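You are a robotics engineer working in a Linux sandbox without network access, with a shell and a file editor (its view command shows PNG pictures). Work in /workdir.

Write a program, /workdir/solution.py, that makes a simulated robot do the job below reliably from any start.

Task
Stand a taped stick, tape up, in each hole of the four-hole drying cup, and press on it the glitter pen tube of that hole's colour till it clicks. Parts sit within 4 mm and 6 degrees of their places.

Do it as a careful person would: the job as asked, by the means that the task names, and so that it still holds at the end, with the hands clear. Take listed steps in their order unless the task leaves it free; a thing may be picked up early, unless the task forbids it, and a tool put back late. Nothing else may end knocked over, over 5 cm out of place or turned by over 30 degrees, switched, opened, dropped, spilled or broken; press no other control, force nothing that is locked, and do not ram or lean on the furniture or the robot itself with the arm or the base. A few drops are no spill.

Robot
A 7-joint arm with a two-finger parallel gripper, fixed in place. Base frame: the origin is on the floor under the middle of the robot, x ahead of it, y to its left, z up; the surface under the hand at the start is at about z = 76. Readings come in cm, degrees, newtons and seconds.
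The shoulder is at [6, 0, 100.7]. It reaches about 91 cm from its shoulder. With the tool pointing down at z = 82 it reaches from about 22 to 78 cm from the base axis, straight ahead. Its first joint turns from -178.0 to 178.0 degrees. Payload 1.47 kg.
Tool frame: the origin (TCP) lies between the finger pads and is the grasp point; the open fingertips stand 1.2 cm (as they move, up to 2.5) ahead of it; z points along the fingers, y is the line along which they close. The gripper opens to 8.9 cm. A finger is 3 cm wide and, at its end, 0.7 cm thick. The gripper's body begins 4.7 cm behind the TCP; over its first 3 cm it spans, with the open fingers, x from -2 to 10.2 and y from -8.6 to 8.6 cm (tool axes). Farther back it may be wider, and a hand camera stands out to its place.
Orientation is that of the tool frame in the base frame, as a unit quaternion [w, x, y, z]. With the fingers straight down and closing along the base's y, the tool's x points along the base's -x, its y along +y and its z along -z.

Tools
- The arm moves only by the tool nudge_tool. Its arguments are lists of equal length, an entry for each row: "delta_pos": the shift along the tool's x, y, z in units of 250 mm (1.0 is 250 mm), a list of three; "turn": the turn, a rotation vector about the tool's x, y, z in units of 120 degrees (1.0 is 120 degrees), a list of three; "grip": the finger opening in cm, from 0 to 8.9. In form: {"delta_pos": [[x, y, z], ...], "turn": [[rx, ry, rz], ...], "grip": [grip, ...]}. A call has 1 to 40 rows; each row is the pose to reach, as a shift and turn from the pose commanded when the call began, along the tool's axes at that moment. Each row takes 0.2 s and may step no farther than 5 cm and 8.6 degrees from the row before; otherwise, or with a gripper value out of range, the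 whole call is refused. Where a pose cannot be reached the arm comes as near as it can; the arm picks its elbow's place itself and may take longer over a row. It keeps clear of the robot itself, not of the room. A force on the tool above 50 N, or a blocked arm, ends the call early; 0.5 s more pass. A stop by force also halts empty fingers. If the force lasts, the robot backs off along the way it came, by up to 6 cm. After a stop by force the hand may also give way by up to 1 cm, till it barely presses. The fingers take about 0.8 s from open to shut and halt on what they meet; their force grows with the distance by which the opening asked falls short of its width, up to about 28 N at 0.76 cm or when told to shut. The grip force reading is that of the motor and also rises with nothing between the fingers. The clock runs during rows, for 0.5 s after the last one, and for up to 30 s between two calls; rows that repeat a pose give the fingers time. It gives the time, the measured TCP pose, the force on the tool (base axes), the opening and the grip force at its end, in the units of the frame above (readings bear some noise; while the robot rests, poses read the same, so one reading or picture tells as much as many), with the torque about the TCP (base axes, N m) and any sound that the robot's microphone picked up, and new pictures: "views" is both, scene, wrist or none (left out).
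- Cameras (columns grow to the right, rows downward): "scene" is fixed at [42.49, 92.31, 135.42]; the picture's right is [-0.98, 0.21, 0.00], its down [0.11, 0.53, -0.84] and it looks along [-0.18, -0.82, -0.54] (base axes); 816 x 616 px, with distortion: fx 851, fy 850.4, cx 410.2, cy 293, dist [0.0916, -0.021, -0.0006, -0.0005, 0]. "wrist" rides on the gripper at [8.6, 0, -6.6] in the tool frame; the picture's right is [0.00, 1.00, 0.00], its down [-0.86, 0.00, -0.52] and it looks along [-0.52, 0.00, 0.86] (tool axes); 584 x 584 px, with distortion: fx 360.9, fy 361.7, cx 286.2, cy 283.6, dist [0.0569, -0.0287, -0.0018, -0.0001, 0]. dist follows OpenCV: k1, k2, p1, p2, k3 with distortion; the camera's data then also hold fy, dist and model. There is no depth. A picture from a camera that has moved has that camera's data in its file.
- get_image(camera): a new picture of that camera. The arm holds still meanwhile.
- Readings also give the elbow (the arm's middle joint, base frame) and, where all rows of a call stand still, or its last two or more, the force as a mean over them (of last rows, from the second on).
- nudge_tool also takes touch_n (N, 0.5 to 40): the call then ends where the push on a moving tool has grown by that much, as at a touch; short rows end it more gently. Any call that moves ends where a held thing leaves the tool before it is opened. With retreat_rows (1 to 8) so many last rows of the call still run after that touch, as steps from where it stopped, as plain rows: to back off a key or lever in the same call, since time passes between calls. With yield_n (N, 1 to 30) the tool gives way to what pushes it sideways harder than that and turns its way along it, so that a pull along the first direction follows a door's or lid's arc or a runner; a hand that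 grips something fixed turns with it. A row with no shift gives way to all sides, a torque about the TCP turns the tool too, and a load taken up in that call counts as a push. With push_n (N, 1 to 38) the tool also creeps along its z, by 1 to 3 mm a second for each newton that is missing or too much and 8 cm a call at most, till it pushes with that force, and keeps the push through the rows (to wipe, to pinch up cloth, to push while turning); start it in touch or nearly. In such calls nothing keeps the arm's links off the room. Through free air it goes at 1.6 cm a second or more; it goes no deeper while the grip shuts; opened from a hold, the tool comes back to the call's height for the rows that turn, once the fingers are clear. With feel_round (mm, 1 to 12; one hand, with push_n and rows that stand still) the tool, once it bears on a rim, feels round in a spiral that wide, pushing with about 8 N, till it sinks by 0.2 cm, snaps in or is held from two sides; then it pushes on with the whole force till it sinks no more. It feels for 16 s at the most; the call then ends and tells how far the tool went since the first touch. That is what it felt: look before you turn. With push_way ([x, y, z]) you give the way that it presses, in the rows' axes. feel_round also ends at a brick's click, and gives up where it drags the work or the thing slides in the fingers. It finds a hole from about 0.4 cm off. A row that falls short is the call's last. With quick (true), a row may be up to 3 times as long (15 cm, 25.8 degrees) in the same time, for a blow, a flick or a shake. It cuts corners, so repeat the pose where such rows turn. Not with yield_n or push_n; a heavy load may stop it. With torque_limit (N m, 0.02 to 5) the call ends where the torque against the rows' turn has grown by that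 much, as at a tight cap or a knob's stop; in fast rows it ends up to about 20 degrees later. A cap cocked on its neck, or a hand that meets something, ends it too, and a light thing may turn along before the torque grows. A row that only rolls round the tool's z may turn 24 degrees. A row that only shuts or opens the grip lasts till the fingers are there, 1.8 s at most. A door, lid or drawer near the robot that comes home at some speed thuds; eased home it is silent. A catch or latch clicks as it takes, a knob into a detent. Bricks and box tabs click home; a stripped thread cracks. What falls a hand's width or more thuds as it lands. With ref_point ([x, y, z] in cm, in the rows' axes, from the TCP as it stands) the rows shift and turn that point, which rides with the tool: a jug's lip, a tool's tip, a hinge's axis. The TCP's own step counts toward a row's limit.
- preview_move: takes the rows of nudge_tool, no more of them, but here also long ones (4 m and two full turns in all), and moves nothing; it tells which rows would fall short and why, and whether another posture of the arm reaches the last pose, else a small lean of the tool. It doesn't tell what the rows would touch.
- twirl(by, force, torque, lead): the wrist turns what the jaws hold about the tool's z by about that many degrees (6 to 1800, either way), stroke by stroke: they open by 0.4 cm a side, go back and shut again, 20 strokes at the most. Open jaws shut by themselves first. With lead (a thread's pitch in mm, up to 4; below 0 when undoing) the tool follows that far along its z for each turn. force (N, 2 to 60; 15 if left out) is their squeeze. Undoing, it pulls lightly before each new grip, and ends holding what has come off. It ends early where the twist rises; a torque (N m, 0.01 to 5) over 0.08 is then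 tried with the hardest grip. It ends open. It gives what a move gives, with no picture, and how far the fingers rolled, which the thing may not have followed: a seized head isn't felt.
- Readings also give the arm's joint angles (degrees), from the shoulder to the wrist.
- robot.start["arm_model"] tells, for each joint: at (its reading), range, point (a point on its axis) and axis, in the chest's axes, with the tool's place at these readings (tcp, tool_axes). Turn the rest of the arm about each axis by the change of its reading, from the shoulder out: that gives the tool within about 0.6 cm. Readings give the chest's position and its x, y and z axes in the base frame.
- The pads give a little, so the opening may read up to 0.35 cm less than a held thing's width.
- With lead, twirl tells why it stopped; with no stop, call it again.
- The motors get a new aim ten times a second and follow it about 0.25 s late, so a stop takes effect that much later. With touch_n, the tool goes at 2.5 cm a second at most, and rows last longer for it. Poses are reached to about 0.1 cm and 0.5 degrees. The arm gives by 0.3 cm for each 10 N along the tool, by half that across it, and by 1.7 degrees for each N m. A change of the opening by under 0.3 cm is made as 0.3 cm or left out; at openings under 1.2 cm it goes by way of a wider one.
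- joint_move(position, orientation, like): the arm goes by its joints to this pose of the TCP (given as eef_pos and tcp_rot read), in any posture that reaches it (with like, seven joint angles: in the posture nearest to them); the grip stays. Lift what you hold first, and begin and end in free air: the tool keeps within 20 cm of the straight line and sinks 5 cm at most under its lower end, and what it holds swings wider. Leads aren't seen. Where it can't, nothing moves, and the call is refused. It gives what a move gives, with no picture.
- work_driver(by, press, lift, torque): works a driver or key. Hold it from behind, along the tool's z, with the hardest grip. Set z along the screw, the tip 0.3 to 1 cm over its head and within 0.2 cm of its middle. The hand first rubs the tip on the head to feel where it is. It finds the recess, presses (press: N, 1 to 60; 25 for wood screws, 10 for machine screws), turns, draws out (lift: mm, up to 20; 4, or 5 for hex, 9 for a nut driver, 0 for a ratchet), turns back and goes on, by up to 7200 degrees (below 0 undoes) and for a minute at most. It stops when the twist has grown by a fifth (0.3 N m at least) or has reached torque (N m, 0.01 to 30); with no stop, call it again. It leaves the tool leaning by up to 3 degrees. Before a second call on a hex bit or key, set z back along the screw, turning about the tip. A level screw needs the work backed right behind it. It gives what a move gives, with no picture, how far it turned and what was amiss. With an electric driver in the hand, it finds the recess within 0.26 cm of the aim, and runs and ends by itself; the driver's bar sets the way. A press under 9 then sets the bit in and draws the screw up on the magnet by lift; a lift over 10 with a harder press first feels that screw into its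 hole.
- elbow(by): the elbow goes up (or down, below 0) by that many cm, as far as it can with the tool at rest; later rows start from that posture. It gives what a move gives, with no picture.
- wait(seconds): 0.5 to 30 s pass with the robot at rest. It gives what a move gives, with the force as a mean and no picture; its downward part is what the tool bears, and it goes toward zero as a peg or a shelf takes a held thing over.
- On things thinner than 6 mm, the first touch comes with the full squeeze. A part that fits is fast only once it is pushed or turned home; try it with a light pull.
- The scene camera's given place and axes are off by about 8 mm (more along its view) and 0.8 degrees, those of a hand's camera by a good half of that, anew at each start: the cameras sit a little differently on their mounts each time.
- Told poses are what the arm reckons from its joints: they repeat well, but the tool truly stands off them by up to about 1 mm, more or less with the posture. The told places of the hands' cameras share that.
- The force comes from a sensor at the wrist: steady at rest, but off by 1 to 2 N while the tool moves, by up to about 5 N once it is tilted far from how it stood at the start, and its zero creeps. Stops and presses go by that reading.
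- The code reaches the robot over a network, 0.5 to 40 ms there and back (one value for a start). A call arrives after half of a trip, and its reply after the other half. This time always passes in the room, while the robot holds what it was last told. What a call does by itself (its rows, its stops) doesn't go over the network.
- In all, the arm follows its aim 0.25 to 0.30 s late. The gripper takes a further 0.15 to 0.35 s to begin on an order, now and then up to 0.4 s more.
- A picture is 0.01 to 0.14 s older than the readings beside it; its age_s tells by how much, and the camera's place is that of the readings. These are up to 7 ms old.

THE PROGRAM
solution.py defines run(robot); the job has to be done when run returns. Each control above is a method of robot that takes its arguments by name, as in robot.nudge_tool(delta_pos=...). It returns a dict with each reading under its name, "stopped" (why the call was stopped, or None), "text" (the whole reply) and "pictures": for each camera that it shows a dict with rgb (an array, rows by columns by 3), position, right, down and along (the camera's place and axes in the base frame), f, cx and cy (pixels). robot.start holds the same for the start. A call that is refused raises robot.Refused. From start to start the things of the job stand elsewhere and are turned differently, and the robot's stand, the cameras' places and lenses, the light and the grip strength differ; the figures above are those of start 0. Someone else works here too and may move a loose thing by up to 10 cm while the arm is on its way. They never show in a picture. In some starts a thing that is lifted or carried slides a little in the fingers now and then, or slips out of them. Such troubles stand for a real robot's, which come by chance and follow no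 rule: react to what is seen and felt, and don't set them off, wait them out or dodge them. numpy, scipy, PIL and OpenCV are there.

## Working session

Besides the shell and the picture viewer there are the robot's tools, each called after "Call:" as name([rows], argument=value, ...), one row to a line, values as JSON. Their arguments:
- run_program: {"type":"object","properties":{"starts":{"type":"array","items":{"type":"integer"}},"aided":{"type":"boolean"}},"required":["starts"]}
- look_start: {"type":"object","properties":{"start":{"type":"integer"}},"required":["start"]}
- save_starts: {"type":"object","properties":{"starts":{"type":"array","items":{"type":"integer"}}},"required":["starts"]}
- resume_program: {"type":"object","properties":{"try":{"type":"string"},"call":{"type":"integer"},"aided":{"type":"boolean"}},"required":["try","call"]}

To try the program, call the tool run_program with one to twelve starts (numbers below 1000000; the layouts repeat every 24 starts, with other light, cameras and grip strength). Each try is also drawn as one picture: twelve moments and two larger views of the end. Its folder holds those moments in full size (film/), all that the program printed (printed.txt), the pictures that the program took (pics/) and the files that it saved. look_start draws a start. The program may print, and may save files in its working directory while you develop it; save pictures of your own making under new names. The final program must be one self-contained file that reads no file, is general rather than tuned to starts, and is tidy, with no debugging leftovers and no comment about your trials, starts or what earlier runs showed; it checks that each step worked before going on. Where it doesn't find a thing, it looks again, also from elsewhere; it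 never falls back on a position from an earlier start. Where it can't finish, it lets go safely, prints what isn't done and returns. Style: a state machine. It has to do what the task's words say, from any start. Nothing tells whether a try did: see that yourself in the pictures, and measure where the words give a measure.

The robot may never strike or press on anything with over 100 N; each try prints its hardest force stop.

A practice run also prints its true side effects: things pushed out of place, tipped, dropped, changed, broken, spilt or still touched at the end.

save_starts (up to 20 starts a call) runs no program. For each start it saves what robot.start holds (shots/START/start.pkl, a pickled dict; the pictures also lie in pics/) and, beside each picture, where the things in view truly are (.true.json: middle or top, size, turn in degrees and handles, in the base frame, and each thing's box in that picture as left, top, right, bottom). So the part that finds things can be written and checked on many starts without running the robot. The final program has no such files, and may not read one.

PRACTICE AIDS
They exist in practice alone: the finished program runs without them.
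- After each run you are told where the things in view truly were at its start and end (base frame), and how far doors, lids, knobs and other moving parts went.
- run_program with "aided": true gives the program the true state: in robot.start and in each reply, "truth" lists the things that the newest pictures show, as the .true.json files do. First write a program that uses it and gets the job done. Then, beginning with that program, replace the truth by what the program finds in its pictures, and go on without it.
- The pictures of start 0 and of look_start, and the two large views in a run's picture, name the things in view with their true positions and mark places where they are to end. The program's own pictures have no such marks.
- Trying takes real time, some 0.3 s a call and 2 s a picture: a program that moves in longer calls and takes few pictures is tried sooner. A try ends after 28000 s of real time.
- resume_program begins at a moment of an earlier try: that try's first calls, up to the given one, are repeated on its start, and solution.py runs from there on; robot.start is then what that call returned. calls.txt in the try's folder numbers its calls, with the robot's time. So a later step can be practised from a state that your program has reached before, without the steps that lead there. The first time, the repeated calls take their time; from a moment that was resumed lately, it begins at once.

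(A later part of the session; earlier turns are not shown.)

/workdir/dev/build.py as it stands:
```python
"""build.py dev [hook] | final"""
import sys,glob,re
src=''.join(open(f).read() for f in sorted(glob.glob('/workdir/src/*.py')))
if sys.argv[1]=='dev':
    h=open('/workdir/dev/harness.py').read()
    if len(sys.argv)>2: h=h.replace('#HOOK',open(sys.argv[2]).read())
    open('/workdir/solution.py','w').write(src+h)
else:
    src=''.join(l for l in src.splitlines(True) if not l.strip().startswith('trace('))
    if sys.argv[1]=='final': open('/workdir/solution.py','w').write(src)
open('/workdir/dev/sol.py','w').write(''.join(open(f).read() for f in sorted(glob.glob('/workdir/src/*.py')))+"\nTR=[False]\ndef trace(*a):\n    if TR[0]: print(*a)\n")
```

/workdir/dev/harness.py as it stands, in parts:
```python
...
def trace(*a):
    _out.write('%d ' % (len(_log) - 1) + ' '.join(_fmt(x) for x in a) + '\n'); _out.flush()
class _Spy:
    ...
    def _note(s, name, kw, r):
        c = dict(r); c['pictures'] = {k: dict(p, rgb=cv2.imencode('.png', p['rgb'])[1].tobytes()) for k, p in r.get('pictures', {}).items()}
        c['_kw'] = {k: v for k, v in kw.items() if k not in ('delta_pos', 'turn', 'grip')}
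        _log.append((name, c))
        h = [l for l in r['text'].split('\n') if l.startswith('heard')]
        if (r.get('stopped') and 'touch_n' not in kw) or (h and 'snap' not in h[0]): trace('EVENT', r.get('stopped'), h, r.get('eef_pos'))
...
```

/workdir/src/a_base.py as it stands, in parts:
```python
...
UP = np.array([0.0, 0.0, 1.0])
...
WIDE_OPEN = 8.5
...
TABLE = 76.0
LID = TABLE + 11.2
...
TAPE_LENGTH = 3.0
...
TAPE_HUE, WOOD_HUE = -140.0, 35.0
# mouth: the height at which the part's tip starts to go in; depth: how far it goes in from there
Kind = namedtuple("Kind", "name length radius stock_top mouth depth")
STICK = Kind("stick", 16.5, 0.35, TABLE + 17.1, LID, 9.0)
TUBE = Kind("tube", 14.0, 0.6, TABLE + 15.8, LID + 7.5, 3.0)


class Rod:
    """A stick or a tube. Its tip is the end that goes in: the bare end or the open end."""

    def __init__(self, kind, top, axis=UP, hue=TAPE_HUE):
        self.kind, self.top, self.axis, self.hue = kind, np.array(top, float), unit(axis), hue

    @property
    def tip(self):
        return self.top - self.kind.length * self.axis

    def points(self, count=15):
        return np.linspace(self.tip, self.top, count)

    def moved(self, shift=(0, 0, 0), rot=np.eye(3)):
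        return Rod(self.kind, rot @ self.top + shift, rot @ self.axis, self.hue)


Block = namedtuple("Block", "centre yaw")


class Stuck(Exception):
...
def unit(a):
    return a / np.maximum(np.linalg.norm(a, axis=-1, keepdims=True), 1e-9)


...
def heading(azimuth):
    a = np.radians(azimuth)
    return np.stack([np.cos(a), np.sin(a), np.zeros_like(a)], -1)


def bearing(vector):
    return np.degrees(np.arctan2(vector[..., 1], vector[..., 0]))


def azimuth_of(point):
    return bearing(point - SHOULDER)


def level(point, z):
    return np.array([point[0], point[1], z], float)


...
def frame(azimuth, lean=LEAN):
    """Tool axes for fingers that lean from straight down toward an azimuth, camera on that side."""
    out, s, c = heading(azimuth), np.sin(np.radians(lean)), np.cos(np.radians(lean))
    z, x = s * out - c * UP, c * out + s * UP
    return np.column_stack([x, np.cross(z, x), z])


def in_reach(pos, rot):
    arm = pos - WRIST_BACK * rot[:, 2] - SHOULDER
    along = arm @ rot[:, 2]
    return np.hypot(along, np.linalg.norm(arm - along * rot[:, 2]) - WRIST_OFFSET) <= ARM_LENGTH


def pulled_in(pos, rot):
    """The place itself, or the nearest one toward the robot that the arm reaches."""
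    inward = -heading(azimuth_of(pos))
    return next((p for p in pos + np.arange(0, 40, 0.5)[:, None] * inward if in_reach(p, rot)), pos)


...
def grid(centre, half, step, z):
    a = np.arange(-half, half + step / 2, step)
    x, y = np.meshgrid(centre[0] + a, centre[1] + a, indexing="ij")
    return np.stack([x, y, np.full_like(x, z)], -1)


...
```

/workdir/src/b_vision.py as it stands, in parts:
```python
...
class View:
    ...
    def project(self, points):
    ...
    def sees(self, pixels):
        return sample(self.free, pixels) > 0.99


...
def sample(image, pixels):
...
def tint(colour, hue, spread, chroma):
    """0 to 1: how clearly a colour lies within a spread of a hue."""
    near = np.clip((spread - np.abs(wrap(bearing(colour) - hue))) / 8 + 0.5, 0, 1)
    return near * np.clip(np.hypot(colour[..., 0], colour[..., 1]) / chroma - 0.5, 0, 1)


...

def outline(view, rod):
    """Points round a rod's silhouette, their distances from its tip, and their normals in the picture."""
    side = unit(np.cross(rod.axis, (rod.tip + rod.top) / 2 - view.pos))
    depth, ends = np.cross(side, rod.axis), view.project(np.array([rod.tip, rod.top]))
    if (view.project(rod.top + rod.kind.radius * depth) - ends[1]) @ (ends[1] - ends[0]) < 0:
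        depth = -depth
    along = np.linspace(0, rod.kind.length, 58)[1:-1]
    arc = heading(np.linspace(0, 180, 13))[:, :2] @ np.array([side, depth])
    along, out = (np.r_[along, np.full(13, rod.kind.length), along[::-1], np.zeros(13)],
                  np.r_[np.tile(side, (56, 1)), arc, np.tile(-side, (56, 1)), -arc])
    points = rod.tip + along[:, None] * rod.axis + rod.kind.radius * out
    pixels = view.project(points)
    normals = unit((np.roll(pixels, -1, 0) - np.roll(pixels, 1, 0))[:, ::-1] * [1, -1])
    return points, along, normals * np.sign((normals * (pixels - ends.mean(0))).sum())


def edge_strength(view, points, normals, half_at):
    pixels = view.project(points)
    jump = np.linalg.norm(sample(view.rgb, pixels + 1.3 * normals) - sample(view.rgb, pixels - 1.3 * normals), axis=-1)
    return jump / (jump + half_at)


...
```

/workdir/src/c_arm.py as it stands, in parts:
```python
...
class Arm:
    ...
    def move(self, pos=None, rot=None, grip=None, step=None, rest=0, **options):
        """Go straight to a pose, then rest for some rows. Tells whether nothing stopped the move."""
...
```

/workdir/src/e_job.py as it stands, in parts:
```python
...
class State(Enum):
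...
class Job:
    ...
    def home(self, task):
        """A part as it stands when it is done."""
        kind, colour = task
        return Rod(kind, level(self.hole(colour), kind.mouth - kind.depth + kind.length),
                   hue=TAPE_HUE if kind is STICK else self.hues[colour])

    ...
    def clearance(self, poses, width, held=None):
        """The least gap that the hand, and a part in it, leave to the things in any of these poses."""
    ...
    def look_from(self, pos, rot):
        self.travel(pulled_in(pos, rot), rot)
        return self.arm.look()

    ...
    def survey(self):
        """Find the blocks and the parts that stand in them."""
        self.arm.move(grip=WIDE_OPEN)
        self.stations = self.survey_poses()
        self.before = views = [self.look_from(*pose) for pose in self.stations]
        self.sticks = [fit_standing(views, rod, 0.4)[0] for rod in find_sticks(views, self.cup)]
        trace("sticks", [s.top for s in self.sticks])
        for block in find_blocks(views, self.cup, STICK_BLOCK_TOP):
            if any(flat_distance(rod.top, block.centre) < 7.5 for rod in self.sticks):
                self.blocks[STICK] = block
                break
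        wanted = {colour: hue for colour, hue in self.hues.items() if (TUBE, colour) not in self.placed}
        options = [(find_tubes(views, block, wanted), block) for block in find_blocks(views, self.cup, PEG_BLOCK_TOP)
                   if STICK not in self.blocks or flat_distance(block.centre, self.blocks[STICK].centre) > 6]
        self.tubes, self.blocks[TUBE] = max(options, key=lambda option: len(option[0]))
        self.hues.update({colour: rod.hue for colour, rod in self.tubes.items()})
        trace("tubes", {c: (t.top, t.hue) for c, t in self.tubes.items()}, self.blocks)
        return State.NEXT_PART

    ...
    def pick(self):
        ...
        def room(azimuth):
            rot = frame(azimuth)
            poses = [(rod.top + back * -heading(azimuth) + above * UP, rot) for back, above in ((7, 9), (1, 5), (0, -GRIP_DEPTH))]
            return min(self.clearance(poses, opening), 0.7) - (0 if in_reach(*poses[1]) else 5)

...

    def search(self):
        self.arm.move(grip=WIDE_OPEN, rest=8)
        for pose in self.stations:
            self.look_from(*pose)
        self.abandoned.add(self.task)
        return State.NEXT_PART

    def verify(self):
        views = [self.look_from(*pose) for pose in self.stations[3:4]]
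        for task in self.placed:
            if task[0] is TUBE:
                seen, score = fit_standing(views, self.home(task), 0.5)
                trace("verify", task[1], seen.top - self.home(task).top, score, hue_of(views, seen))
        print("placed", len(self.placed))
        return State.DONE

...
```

View /workdir/runs/009_start48/film.png

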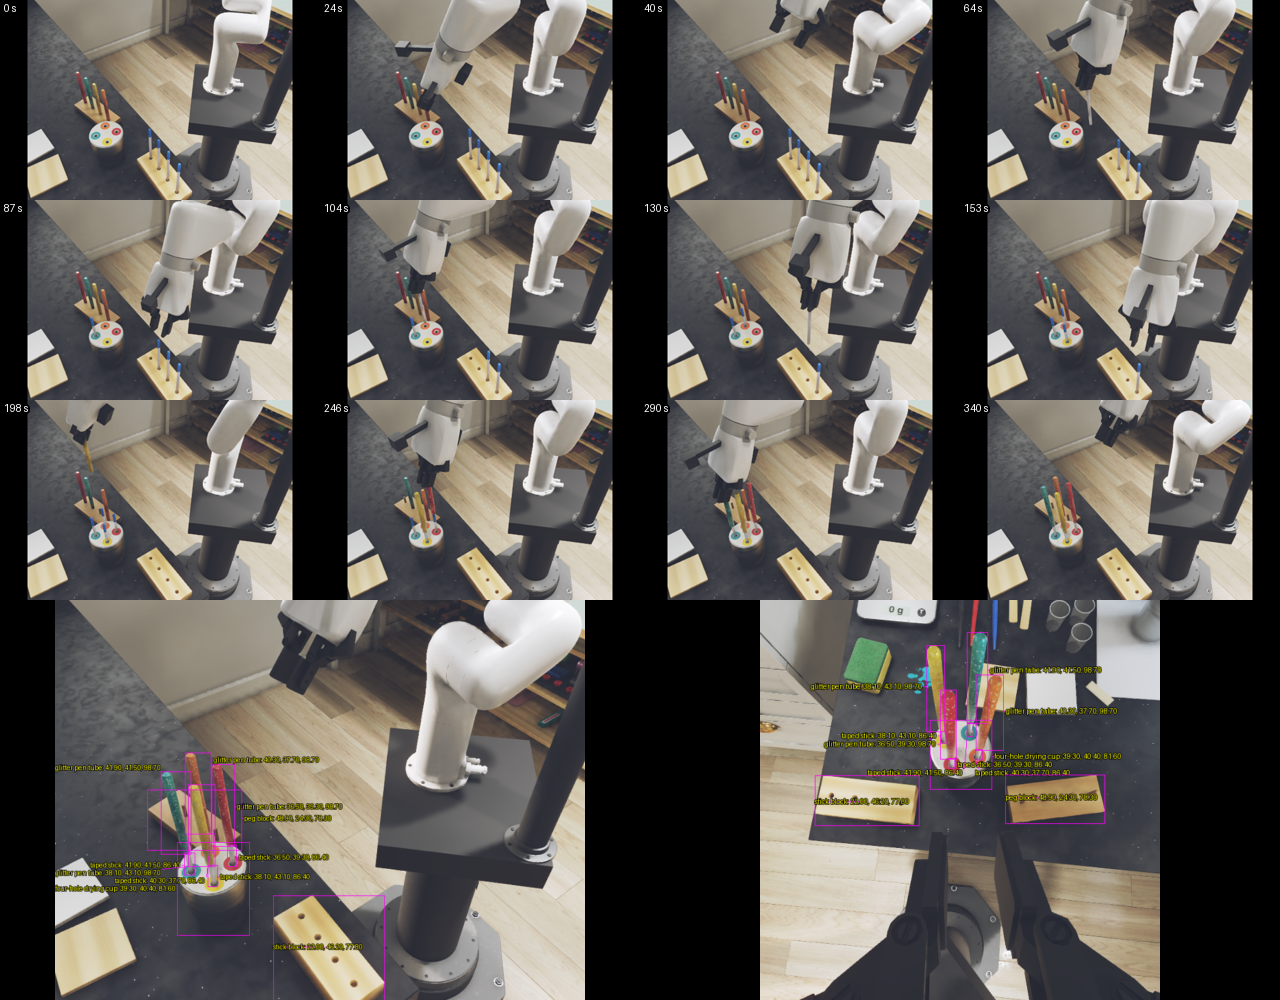

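```bash
cd /workdir; python - <<'E'
import re
p='src/a_base.py';s=open(p).read()
s=s.replace('''Kind = namedtuple("Kind", "name length radius stock_top mouth depth")
STICK = Kind("stick", 16.5, 0.35, TABLE + 17.1, LID, 9.0)
TUBE = Kind("tube", 14.0, 0.6, TABLE + 15.8, LID + 7.5, 3.0)
''','''Kind = namedtuple("Kind", "name length radius tip_radius stock_top mouth depth")
STICK = Kind("stick", 16.5, 0.35, 0.3, TABLE + 17.1, LID, 9.0)
TUBE = Kind("tube", 14.0, 0.6, 0.6, TABLE + 15.8, LID + 7.5, 3.0)
ROUNDING = 0.3                                           # of the edge at a part's top
''')
s=s.replace('''    def points(self, count=15):''','''    @property
    def middle(self):
        return self.top - self.kind.length / 2 * self.axis

    def points(self, count=15):''')
s=s.replace('''        return Rod(self.kind, rot @ self.top + shift, rot @ self.axis, self.hue)
''','''        return Rod(self.kind, rot @ self.top + shift, rot @ self.axis, self.hue)

    def through(self, tip, top):
        """The same part, laid midway between two points."""
        return Rod(self.kind, (tip + top + self.kind.length * unit(top - tip)) / 2, top - tip, self.hue)
''')
open(p,'w').write(s)
p='src/b_vision.py';s=open(p).read()
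a=s.index('def outline(view, rod)');b=s.index('def edge_strength')
s=s[:a]+'''def outline(view, rod):
    """Points round a rod's silhouette, their distances from its tip, and their normals in the picture."""
    kind, sight = rod.kind, unit(rod.middle - view.pos)
    side = unit(np.cross(rod.axis, sight))
    lengthwise = np.cross(sight, side)                      # toward the top, as the camera sees it
    across = np.cross(side, rod.axis) * np.sign(np.cross(side, rod.axis) @ lengthwise)
    arc = heading(np.linspace(0, 180, 13))[:, :2]
    rim, rim_normals = arc @ np.array([side, across]), arc @ np.array([side, lengthwise])
    along = np.linspace(0, kind.length - ROUNDING, 58)[1:-1]
    spine = rod.tip + along[:, None] * rod.axis
    flank = np.where(along > kind.length - TAPE_LENGTH, kind.radius, kind.tip_radius)[:, None] * side
    crown = rod.top - ROUNDING * rod.axis + (kind.radius - ROUNDING) * rim + ROUNDING * rim_normals
    points = np.r_[spine + flank, crown, (spine - flank)[::-1], rod.tip - kind.tip_radius * rim]
    pixels = view.project(points)
    normals = unit((np.roll(pixels, -1, 0) - np.roll(pixels, 1, 0))[:, ::-1] * [1, -1])
    normals *= np.sign((normals * (pixels - pixels.mean(0))).sum())
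    return points, np.r_[along, np.full(13, kind.length), along[::-1], np.zeros(13)], normals


'''+s[b:]
s+='''# ---------------------------------------------------------------- finding a part that has fallen

def looks_like(colour, rod):
    """0 to 1: whether colours could belong to this part."""
    if rod.kind is TUBE:
        return tint(colour, rod.hue, 22, 8)
    chroma, light = np.hypot(colour[..., 0], colour[..., 1]), colour[..., 2]
    white = np.clip((light - 28) / 10, 0, 1) * np.clip((0.45 * light - chroma) / 6, 0, 1)
    return np.maximum(white, tint(colour, TAPE_HUE, 25, 15))


def change(before, after):
    """0 to 1: where two pictures from the same pose differ by more than a shift of a pixel or so."""
    near = np.ones((3, 3), np.uint8)
    gap = np.maximum(after.colour - cv2.dilate(before.colour, near), cv2.erode(before.colour, near) - after.colour)
    return np.clip(np.linalg.norm(np.maximum(gap, 0), axis=-1) / 6 - 0.7, 0, 1)


def blank_out(view, rods):
    """Mark the pixels on some rods as telling nothing."""
    for rod in rods:
        hull = cv2.convexHull(view.project(outline(view, rod)[0]).astype(np.int32))
        cv2.fillConvexPoly(view.free, hull, 0)
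        cv2.polylines(view.free, [hull], True, 0, 5)


def support(masks, points):
    """The mean of (view, mask) pairs at points in space, over the views that show each."""
    total = count = 0
    for view, mask in masks:
        pixels = view.project(points)
        seen = view.sees(pixels)
        total, count = total + seen * sample(mask, pixels), count + seen
    return total / np.maximum(count, 2.5)


def find_fallen(masks, rod, centre):
    """The rod, lying any way, that the masks support best, and that support."""
    length, floor = rod.kind.length, TABLE + rod.kind.tip_radius
    masks = [(view, cv2.dilate(mask.astype(np.float32), np.ones((3, 3), np.uint8))) for view, mask in masks]
    layers = (grid(centre, 40, 0.4, z).reshape(-1, 3) for z in np.arange(floor, LID + 14, 0.6))
    cloud = np.concatenate([layer[support(masks, layer) > 0.6] for layer in layers])
    if len(cloud) < 2:
        return rod, 0.0
    a, b = cloud[np.random.default_rng(0).integers(len(cloud), size=(2, 60000))]
    usable = np.nonzero(np.abs(np.linalg.norm(b - a, axis=1) - 0.65 * length) < 0.35 * length)[0][:4000]
    if not len(usable):
        return rod, 0.0
    count = int(2 * length)
    lines = ((a + b) / 2)[usable, None] + unit(b - a)[usable, None] * np.linspace(-length, length, 2 * count + 1)[:, None]
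    evidence = np.where(lines[..., 2] > TABLE - 0.3, support(masks, lines), -1)
    sums = np.cumsum(evidence, 1)
    score = (sums[:, count:] - sums[:, :-count]) / count
    line, start = np.unravel_index(score.argmax(), score.shape)
    return rod.through(lines[line, start + 1], lines[line, start + count]), score.max()


def fit_rod(views, rod, reach):
    """Move a rod freely in space till its outline lies on edges and its inside has its colour."""
    likeness = [looks_like(view.colour, rod).astype(np.float32) for view in views]

    def score(tip_shifts, top_shifts):
        total = count = 0
        for view, like in zip(views, likeness):
            points, along, normals = outline(view, rod)
            share = along[:, None] / rod.kind.length
            used = view.sees(view.project(points))
            points = (points + tip_shifts[:, None] * (1 - share) + top_shifts[:, None] * share)[:, used]
            inside = sample(like, view.project(points) - 2.0 * normals[used])
            total += (edge_strength(view, points, normals[used], 30) * (0.3 + 0.7 * inside)).sum(1)
            count += used.sum()
        return total / max(count, 1)

    best = 0.0
    for half in (reach, reach / 2, reach / 4, reach / 8, reach / 16):
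        side = unit(np.cross(rod.axis, UP + [0.01, 0, 0]))
        across = grid((0, 0), half, half / 5, 0).reshape(-1, 3)[:, :2] @ np.array([side, np.cross(side, rod.axis)])
        slide, still = np.linspace(-2 * half, 2 * half, 41)[:, None] * rod.axis, np.zeros_like(across)
        for tip_shifts, top_shifts in ((across, across), (across, still), (still, across), (across, -across), (slide, slide)):
            scores = score(tip_shifts, top_shifts)
            k, best = scores.argmax(), scores.max()
            rod = rod.through(rod.tip + tip_shifts[k], rod.top + top_shifts[k])
    return rod, best


'''
open(p,'w').write(s)
p='src/e_job.py';s=open(p).read()
a=s.index('    def search(self)');b=s.index('    def verify(self)')
s=s[:a]+'''    def look_down(self, spot):
        """A picture from above a spot, from as low as the things allow."""
        rot = frame(azimuth_of(spot), 31)
        for z in TABLE + np.array([17, 21, 25, 30, 36.0]):
            pos = pulled_in(level(spot - 4 * heading(azimuth_of(spot)), z), rot)
            if self.clearance([(pos + rise * UP, rot) for rise in (0, 4, 8, 12)], WIDE_OPEN) > 1.5:
                break
        return self.look_from(pos, rot)

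    def search(self):
        self.arm.move(grip=WIDE_OPEN, rest=10)
        views = [self.look_from(*pose) for pose in self.stations]
        known = self.first_stock + [self.home(task) for task in self.placed]
        masks = []
        for before, view in zip(self.before, views):
            blank_out(view, known)
            masks.append((view, change(before, view) * looks_like(view.colour, self.rod)))
        rod, score = find_fallen(masks, self.rod, self.cup)
        trace("fallen", rod.tip, rod.top, score)
        if score > 0.4:
            side = heading(bearing(rod.axis) + 90)
            views = [self.look_down(rod.middle + d) for d in (8 * side, 14 * rod.axis, -8 * side, -14 * rod.axis)]
            rod, score = fit_rod(views, rod, 1.0)
            trace("fitted", rod.tip, rod.top, score)
        self.before = [self.look_from(*pose) for pose in self.stations] if score > 0.4 else views
        self.abandoned.add(self.task)
        return State.NEXT_PART

'''+s[b:]
s=s.replace('''        trace("tubes",''','''        self.first_stock = self.sticks + list(self.tubes.values())
        trace("tubes",''')
s=s.replace('{c: (t.top, t.hue) for c, t in self.tubes.items()}, self.blocks)','*[(c, t.top, round(float(t.hue))) for c, t in self.tubes.items()])')
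s=s.replace("return min(self.clearance(poses, opening), 0.7) - (0 if in_reach(*poses[1]) else 5)","return min(self.clearance(poses, opening), 0.5) - (0 if in_reach(*poses[1]) else 5)")
open(p,'w').write(s)
E
cat > dev/hook_drop.py <<'E'
# practice only: lets chosen parts go at a random row of the carry
import inspect as _inspect
_rng = np.random.default_rng(int(abs(_time.time() * 1000)) % 2 ** 31 if SEED is None else SEED)
_plan = {}
def _drop_call(s, **kw):
    j = _job; r = s._r
    key = j.task
    stack = [f.function for f in _inspect.stack()[:8]]
    if j.arm.held and 'carry' in stack and WANT(j):
        if key not in _plan: _plan[key] = int(_rng.integers(2, 24))
        n = len(kw['grip'])
        if 0 <= _plan[key] < n and 'touch_n' not in kw:
            k = _plan[key]; _plan[key] = -1
            kw = {a: list(kw[a][:k + 1]) for a in ('delta_pos', 'turn', 'grip')}
            kw['grip'][-1] = 2.4
            r.nudge_tool(views='none', **kw)
            out = r.nudge_tool(delta_pos=[[0, 0, 0]], turn=[[0, 0, 0]], grip=[0], views='none')
            out['stopped'] = 'HOOK: the held thing left the tool'
            s._note('nudge_tool', kw, out); return out
        if _plan[key] >= n: _plan[key] -= n
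    out = r.nudge_tool(**kw); s._note('nudge_tool', kw, out); return out
_Spy.nudge_tool = _drop_call
E
cat > /tmp/h.py <<'E'
SEED = None
def WANT(j): return j.task[0] is TUBE or len(j.placed) == 3
E
cat dev/hook_drop.py >> /tmp/h.py; python dev/build.py dev /tmp/h.py
```

```text
(no output)
```

Call:
run_program(starts=[50,53,56,61], aided=true)

```text
start 50: the program ran to its end; ended at 457 s after 317 calls; force stops 0; side effects: none; picture: runs/010_start50/film.png
truly, at the start (base frame, cm): four-hole drying cup middle [49.1, 33.6, 81.6], turned 13.0 degrees; taped stick middle [36.2, 53.9, 84.8], turned -71.0 degrees; taped stick middle [37.6, 49.9, 84.8], turned -71.0 degrees; taped stick middle [39.0, 45.9, 84.8], turned -71.0 degrees; taped stick middle [40.4, 42.0, 84.8], turned -71.0 degrees; glitter pen tube middle [65.5, 19.2, 84.8], turned -68.0 degrees; glitter pen tube middle [62.3, 27.0, 84.8], turned -68.0 degrees; glitter pen tube middle [67.1, 15.3, 84.8], turned -68.0 degrees; glitter pen tube middle [63.9, 23.1, 84.8], turned -68.0 degrees; stick block middle [38.3, 47.9, 77.8], turned -71.0 degrees
truly, at the end (base frame, cm): four-hole drying cup middle [49.1, 33.6, 81.6], turned 13.0 degrees; taped stick middle [39.1, 41.1, 80.0], turned -161.0 degrees; taped stick middle [50.6, 36.0, 86.4], turned -90.0 degrees; taped stick middle [47.5, 31.1, 86.4], turned -89.0 degrees; taped stick middle [51.5, 32.0, 86.4], turned -86.0 degrees; glitter pen tube middle [65.5, 19.2, 84.8], turned -68.0 degrees; glitter pen tube middle [54.8, 35.8, 76.6], turned -124.0 degrees; glitter pen tube middle [55.9, 22.1, 77.5], turned -68.0 degrees; glitter pen tube middle [55.9, 27.8, 83.0], turned 2.0 degrees; stick block middle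 [38.4, 47.9, 77.8], turned -70.0 degrees
truly, parts that move: scale tare button slides from 0 (shut) to 2 (open) mm: -0 at the start, -0 to -0 on the way, -0 at the end
placed 3

start 53: the program ran to its end; ended at 338 s after 246 calls; force stops 1, the hardest at 58 N; side effects: dry tube orange is still touched; picture: runs/010_start53/film.png
truly, at the start (base frame, cm): four-hole drying cup middle [40.1, 36.5, 81.6], turned -131.0 degrees; taped stick middle [23.0, 54.0, 84.8], turned -23.0 degrees; taped stick middle [26.9, 52.4, 84.8], turned -23.0 degrees; taped stick middle [30.7, 50.7, 84.8], turned -23.0 degrees; taped stick middle [34.6, 49.0, 84.8], turned -23.0 degrees; glitter pen tube middle [59.4, 25.5, 84.8], turned -55.0 degrees; glitter pen tube middle [54.5, 32.3, 84.8], turned -55.0 degrees; glitter pen tube middle [61.8, 22.0, 84.8], turned -55.0 degrees; glitter pen tube middle [57.0, 28.9, 84.8], turned -55.0 degrees; peg block middle [58.2, 27.2, 78.3], turned -55.0 degrees
truly, at the end (base frame, cm): four-hole drying cup middle [40.1, 36.5, 81.6], turned -131.0 degrees; taped stick middle [26.6, 41.3, 76.4], turned 49.0 degrees; taped stick middle [37.2, 36.3, 86.4], turned -43.0 degrees; taped stick middle [42.9, 36.6, 86.4], turned -43.0 degrees; taped stick middle [40.3, 33.7, 86.4], turned -37.0 degrees; glitter pen tube middle [59.4, 25.5, 84.8], turned -54.0 degrees; glitter pen tube middle [40.6, 34.0, 98.7], turned -43.0 degrees; glitter pen tube middle [48.2, 32.5, 83.0], turned -46.0 degrees; glitter pen tube middle [56.9, 28.9, 84.8], turned -54.0 degrees; stick block middle [28.8, 51.6, 77.8], turned -24.0 degrees; peg block middle [58.2, 27.2, 78.3], turned -54.0 degrees; wooden coaster middle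 [59.4, 53.0, 76.4], turned -50.0 degrees; tile coaster middle [67.9, 44.5, 76.4], turned -41.0 degrees; sponge middle [42.1, 72.5, 77.6]
truly, parts that move: scale tare button slides from 0 (shut) to 2 (open) mm: -0 at the start, -0 to -0 on the way, -0 at the end
ERROR Stuck('the hand did not get to its place')

start 56: the program ran to its end; ended at 282 s after 193 calls; force stops 0; side effects: dry tube orange is still touched; picture: runs/010_start56/film.png
truly, at the start (base frame, cm): four-hole drying cup middle [46.7, 46.6, 81.6], turned 169.0 degrees; taped stick middle [27.0, 60.5, 84.8], turned -40.0 degrees; taped stick middle [30.2, 57.9, 84.8], turned -40.0 degrees; taped stick middle [33.4, 55.2, 84.8], turned -40.0 degrees; taped stick middle [36.7, 52.5, 84.8], turned -40.0 degrees; glitter pen tube middle [65.0, 36.1, 84.8], turned -23.0 degrees; glitter pen tube middle [57.3, 39.4, 84.8], turned -23.0 degrees; glitter pen tube middle [68.9, 34.5, 84.8], turned -23.0 degrees; glitter pen tube middle [61.1, 37.8, 84.8], turned -23.0 degrees
truly, at the end (base frame, cm): four-hole drying cup middle [46.7, 46.5, 81.6], turned 168.0 degrees; taped stick middle [44.1, 69.9, 76.4], turned -95.0 degrees; taped stick middle [44.2, 45.0, 86.4], turned -98.0 degrees; taped stick middle [49.1, 48.2, 86.5], turned -55.0 degrees; taped stick middle [48.3, 44.1, 86.4], turned -54.0 degrees; glitter pen tube middle [65.0, 36.1, 84.8], turned -23.0 degrees; glitter pen tube middle [44.1, 45.1, 98.6], turned -40.0 degrees; glitter pen tube middle [68.9, 34.5, 84.8], turned -23.0 degrees; glitter pen tube middle [61.1, 37.8, 84.8], turned -23.0 degrees; stick block middle [31.8, 56.5, 77.8], turned -40.0 degrees; peg block middle [63.1,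 37.0, 78.3], turned -23.0 degrees; wooden coaster middle [62.9, 56.6, 76.4], turned -50.0 degrees; tile coaster middle [71.4, 48.1, 76.4], turned -41.0 degrees; sponge middle [45.6, 76.0, 77.6]
truly, parts that move: scale tare button slides from 0 (shut) to 2 (open) mm: -0 at the start, -0 to -0 on the way, -0 at the end
ERROR Stuck('the hand did not get to its place')

start 61: the program ran to its end; ended at 422 s after 290 calls; force stops 0; side effects: dry tube teal on the floor; picture: runs/010_start61/film.png
truly, at the start (base frame, cm): four-hole drying cup middle [54.5, 40.3, 81.6], turned -113.0 degrees; taped stick middle [42.3, 60.4, 84.8], turned -58.0 degrees; taped stick middle [44.5, 56.8, 84.8], turned -58.0 degrees; taped stick middle [46.7, 53.3, 84.8], turned -58.0 degrees; taped stick middle [49.0, 49.7, 84.8], turned -58.0 degrees; glitter pen tube middle [66.9, 17.2, 84.8], turned -78.0 degrees; glitter pen tube middle [65.1, 25.4, 84.8], turned -78.0 degrees; glitter pen tube middle [67.8, 13.1, 84.8], turned -78.0 degrees; glitter pen tube middle [66.0, 21.3, 84.8], turned -78.0 degrees
truly, at the end (base frame, cm): four-hole drying cup middle [55.6, 28.8, 80.6], turned 178.0 degrees; taped stick middle [42.6, 60.6, 84.9], turned -42.0 degrees; taped stick middle [52.5, 23.3, 80.2], turned 174.0 degrees; taped stick middle [58.2, 22.0, 80.8], turned 176.0 degrees; taped stick middle [55.7, 23.0, 77.7], turned 4.0 degrees; glitter pen tube middle [48.2, -9.1, 0.6], turned -107.0 degrees; glitter pen tube middle [55.4, 10.4, 77.2], turned 10.0 degrees; glitter pen tube middle [52.2, 11.0, 80.0], turned 177.0 degrees; glitter pen tube middle [66.0, 21.1, 84.8], turned -78.0 degrees; stick block middle [45.7, 55.0, 77.8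], turned -58.0 degrees
truly, parts that move: scale tare button slides from 0 (shut) to 2 (open) mm: -0 at the start, -0 to -0 on the way, -0 at the end
placed 3
```

```bash
cd /workdir && wc -l src/*.py dev/*.py && cat src/a_base.py
```

```text
   170 src/a_base.py
   395 src/b_vision.py
    77 src/c_arm.py
   320 src/e_job.py
    11 dev/build.py
    11 dev/data.py
    23 dev/e1.py
    52 dev/e2.py
    81 dev/e3.py
    87 dev/e3b.py
    94 dev/e3c.py
    87 dev/e3q.py
    27 dev/ev.py
    38 dev/harness.py
    22 dev/hook_drop.py
    32 dev/kin.py
    39 dev/lib0.py
    49 dev/lib1.py
    12 dev/logs.py
    10 dev/mont.py
   966 dev/sol.py
    14 dev/summ.py
    20 dev/t1.py
    91 dev/v0.py
    44 dev/v1.py
    23 dev/v2.py
  2795 total
"""Stand a taped stick in each hole of the drying cup and click the matching glitter tube onto it.

Lengths are in cm, angles in degrees, forces in N, and places in the robot's base frame.
"""
from collections import namedtuple
from enum import Enum, auto
from itertools import product

import cv2
import numpy as np
from scipy.optimize import least_squares, linear_sum_assignment
from scipy.spatial.transform import Rotation

# ---------------------------------------------------------------- the robot and the parts

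UP = np.array([0.0, 0.0, 1.0])
SHOULDER = np.array([6.0, 0.0, 100.7])
WRIST_BACK, WRIST_OFFSET, ARM_LENGTH = 24.7, 7.6, 62.5   # wrist joint from the TCP; usable stretch
FINGERTIP = 2.5                                          # ahead of the TCP, fingers nearly shut
WIDE_OPEN = 8.5
LEAN = 25.0                                              # the tool's usual outward lean

TABLE = 76.0
LID = TABLE + 11.2
CUP_RADIUS, HOLE_CIRCLE, RING_RADIUS = 4.7, 2.9, 1.32
BLOCK_HALF = np.array([8.5, 3.5])
PEG_BLOCK_TOP, STICK_BLOCK_TOP = TABLE + 1.8, TABLE + 3.6
SLOTS = 4.2 * np.array([-1.5, -0.5, 0.5, 1.5])
TAPE_LENGTH = 3.0
GRIP_DEPTH = 1.2                                         # standing parts are held this far under the top

RING_HUES = {"red": -2.0, "orange": 19.0, "yellow": 50.0, "teal": 180.0}
TAPE_HUE, WOOD_HUE = -140.0, 35.0

# mouth: the height at which the part's tip starts to go in; depth: how far it goes in from there
Kind = namedtuple("Kind", "name length radius tip_radius stock_top mouth depth")
STICK = Kind("stick", 16.5, 0.35, 0.3, TABLE + 17.1, LID, 9.0)
TUBE = Kind("tube", 14.0, 0.6, 0.6, TABLE + 15.8, LID + 7.5, 3.0)
ROUNDING = 0.3                                           # of the edge at a part's top


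class Rod:
    """A stick or a tube. Its tip is the end that goes in: the bare end or the open end."""

    def __init__(self, kind, top, axis=UP, hue=TAPE_HUE):
        self.kind, self.top, self.axis, self.hue = kind, np.array(top, float), unit(axis), hue

    @property
    def tip(self):
        return self.top - self.kind.length * self.axis

    @property
    def middle(self):
        return self.top - self.kind.length / 2 * self.axis

    def points(self, count=15):
        return np.linspace(self.tip, self.top, count)

    def moved(self, shift=(0, 0, 0), rot=np.eye(3)):
        return Rod(self.kind, rot @ self.top + shift, rot @ self.axis, self.hue)

    def through(self, tip, top):
        """The same part, laid midway between two points."""
        return Rod(self.kind, (tip + top + self.kind.length * unit(top - tip)) / 2, top - tip, self.hue)


Block = namedtuple("Block", "centre yaw")


class Stuck(Exception):
    """The step in hand cannot be done as planned."""


class Dropped(Exception):
    """The held part has left the fingers."""


# ---------------------------------------------------------------- geometry

def unit(a):
    return a / np.maximum(np.linalg.norm(a, axis=-1, keepdims=True), 1e-9)


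def wrap(angle):
    return (angle + 180.0) % 360.0 - 180.0


def heading(azimuth):
    a = np.radians(azimuth)
    return np.stack([np.cos(a), np.sin(a), np.zeros_like(a)], -1)


def bearing(vector):
    return np.degrees(np.arctan2(vector[..., 1], vector[..., 0]))


def azimuth_of(point):
    return bearing(point - SHOULDER)


def level(point, z):
    return np.array([point[0], point[1], z], float)


def flat_distance(a, b):
    return np.linalg.norm(a[..., :2] - b[..., :2], axis=-1)


def turn(axis, angle):
    return Rotation.from_rotvec(np.radians(angle) * np.asarray(axis, float)).as_matrix()


def frame(azimuth, lean=LEAN):
    """Tool axes for fingers that lean from straight down toward an azimuth, camera on that side."""
    out, s, c = heading(azimuth), np.sin(np.radians(lean)), np.cos(np.radians(lean))
    z, x = s * out - c * UP, c * out + s * UP
    return np.column_stack([x, np.cross(z, x), z])


def in_reach(pos, rot):
    arm = pos - WRIST_BACK * rot[:, 2] - SHOULDER
    along = arm @ rot[:, 2]
    return np.hypot(along, np.linalg.norm(arm - along * rot[:, 2]) - WRIST_OFFSET) <= ARM_LENGTH


def pulled_in(pos, rot):
    """The place itself, or the nearest one toward the robot that the arm reaches."""
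    inward = -heading(azimuth_of(pos))
    return next((p for p in pos + np.arange(0, 40, 0.5)[:, None] * inward if in_reach(p, rot)), pos)


def between(start, end, step, turn_step):
    """Evenly spaced poses after the start, up to and including the end."""
    (p0, r0), (p1, r1) = start, end
    spin = Rotation.from_matrix(r0.T @ r1).as_rotvec(degrees=True)
    count = int(max(1, np.ceil(np.linalg.norm(p1 - p0) / step), np.ceil(np.linalg.norm(spin) / turn_step)))
    return [(p0 + t * (p1 - p0), r0 @ turn(spin, t)) for t in np.arange(1, count + 1) / count]


def grid(centre, half, step, z):
    a = np.arange(-half, half + step / 2, step)
    x, y = np.meshgrid(centre[0] + a, centre[1] + a, indexing="ij")
    return np.stack([x, y, np.full_like(x, z)], -1)


def hand_boxes(width):
    """The hand as boxes (low corner, high corner) in the tool frame; the first six are the fingers."""
    w = width / 2
    side = [((-1.55, w, -2.0), (1.55, w + 1.15, FINGERTIP)),
            ((-1.55, w, -3.2), (1.55, w + 2.2, -2.0)),
            ((-1.7, 0.4, -6.0), (1.7, w + 4.3, -3.2))]
    mirrored = [((lo[0], -hi[1], lo[2]), (hi[0], -lo[1], hi[2])) for lo, hi in side]
    body = [((-2.4, -5.8, -16.0), (3.8, 5.8, -4.7)),
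            ((-4.7, -2.0, -12.5), (-2.0, 2.0, -6.5)),
            ((3.8, -2.4, -12.0), (10.3, 2.4, -4.7)),
            ((-4.5, -4.5, -19.0), (4.5, 4.5, -12.0)),
            ((-8.0, -8.0, -30.0), (8.0, 8.0, -19.0))]
    return np.array(side + mirrored + body)


def corners(boxes):
    return np.stack([np.stack([boxes[:, i, 0], boxes[:, j, 1], boxes[:, k, 2]], -1)
                     for i, j, k in product((0, 1), repeat=3)], 1)


def distance_to_rod(points, rod):
    along = np.clip((points - rod.tip) @ rod.axis, 0, rod.kind.length)
    return np.linalg.norm(points - rod.tip - along[..., None] * rod.axis, axis=-1)
```

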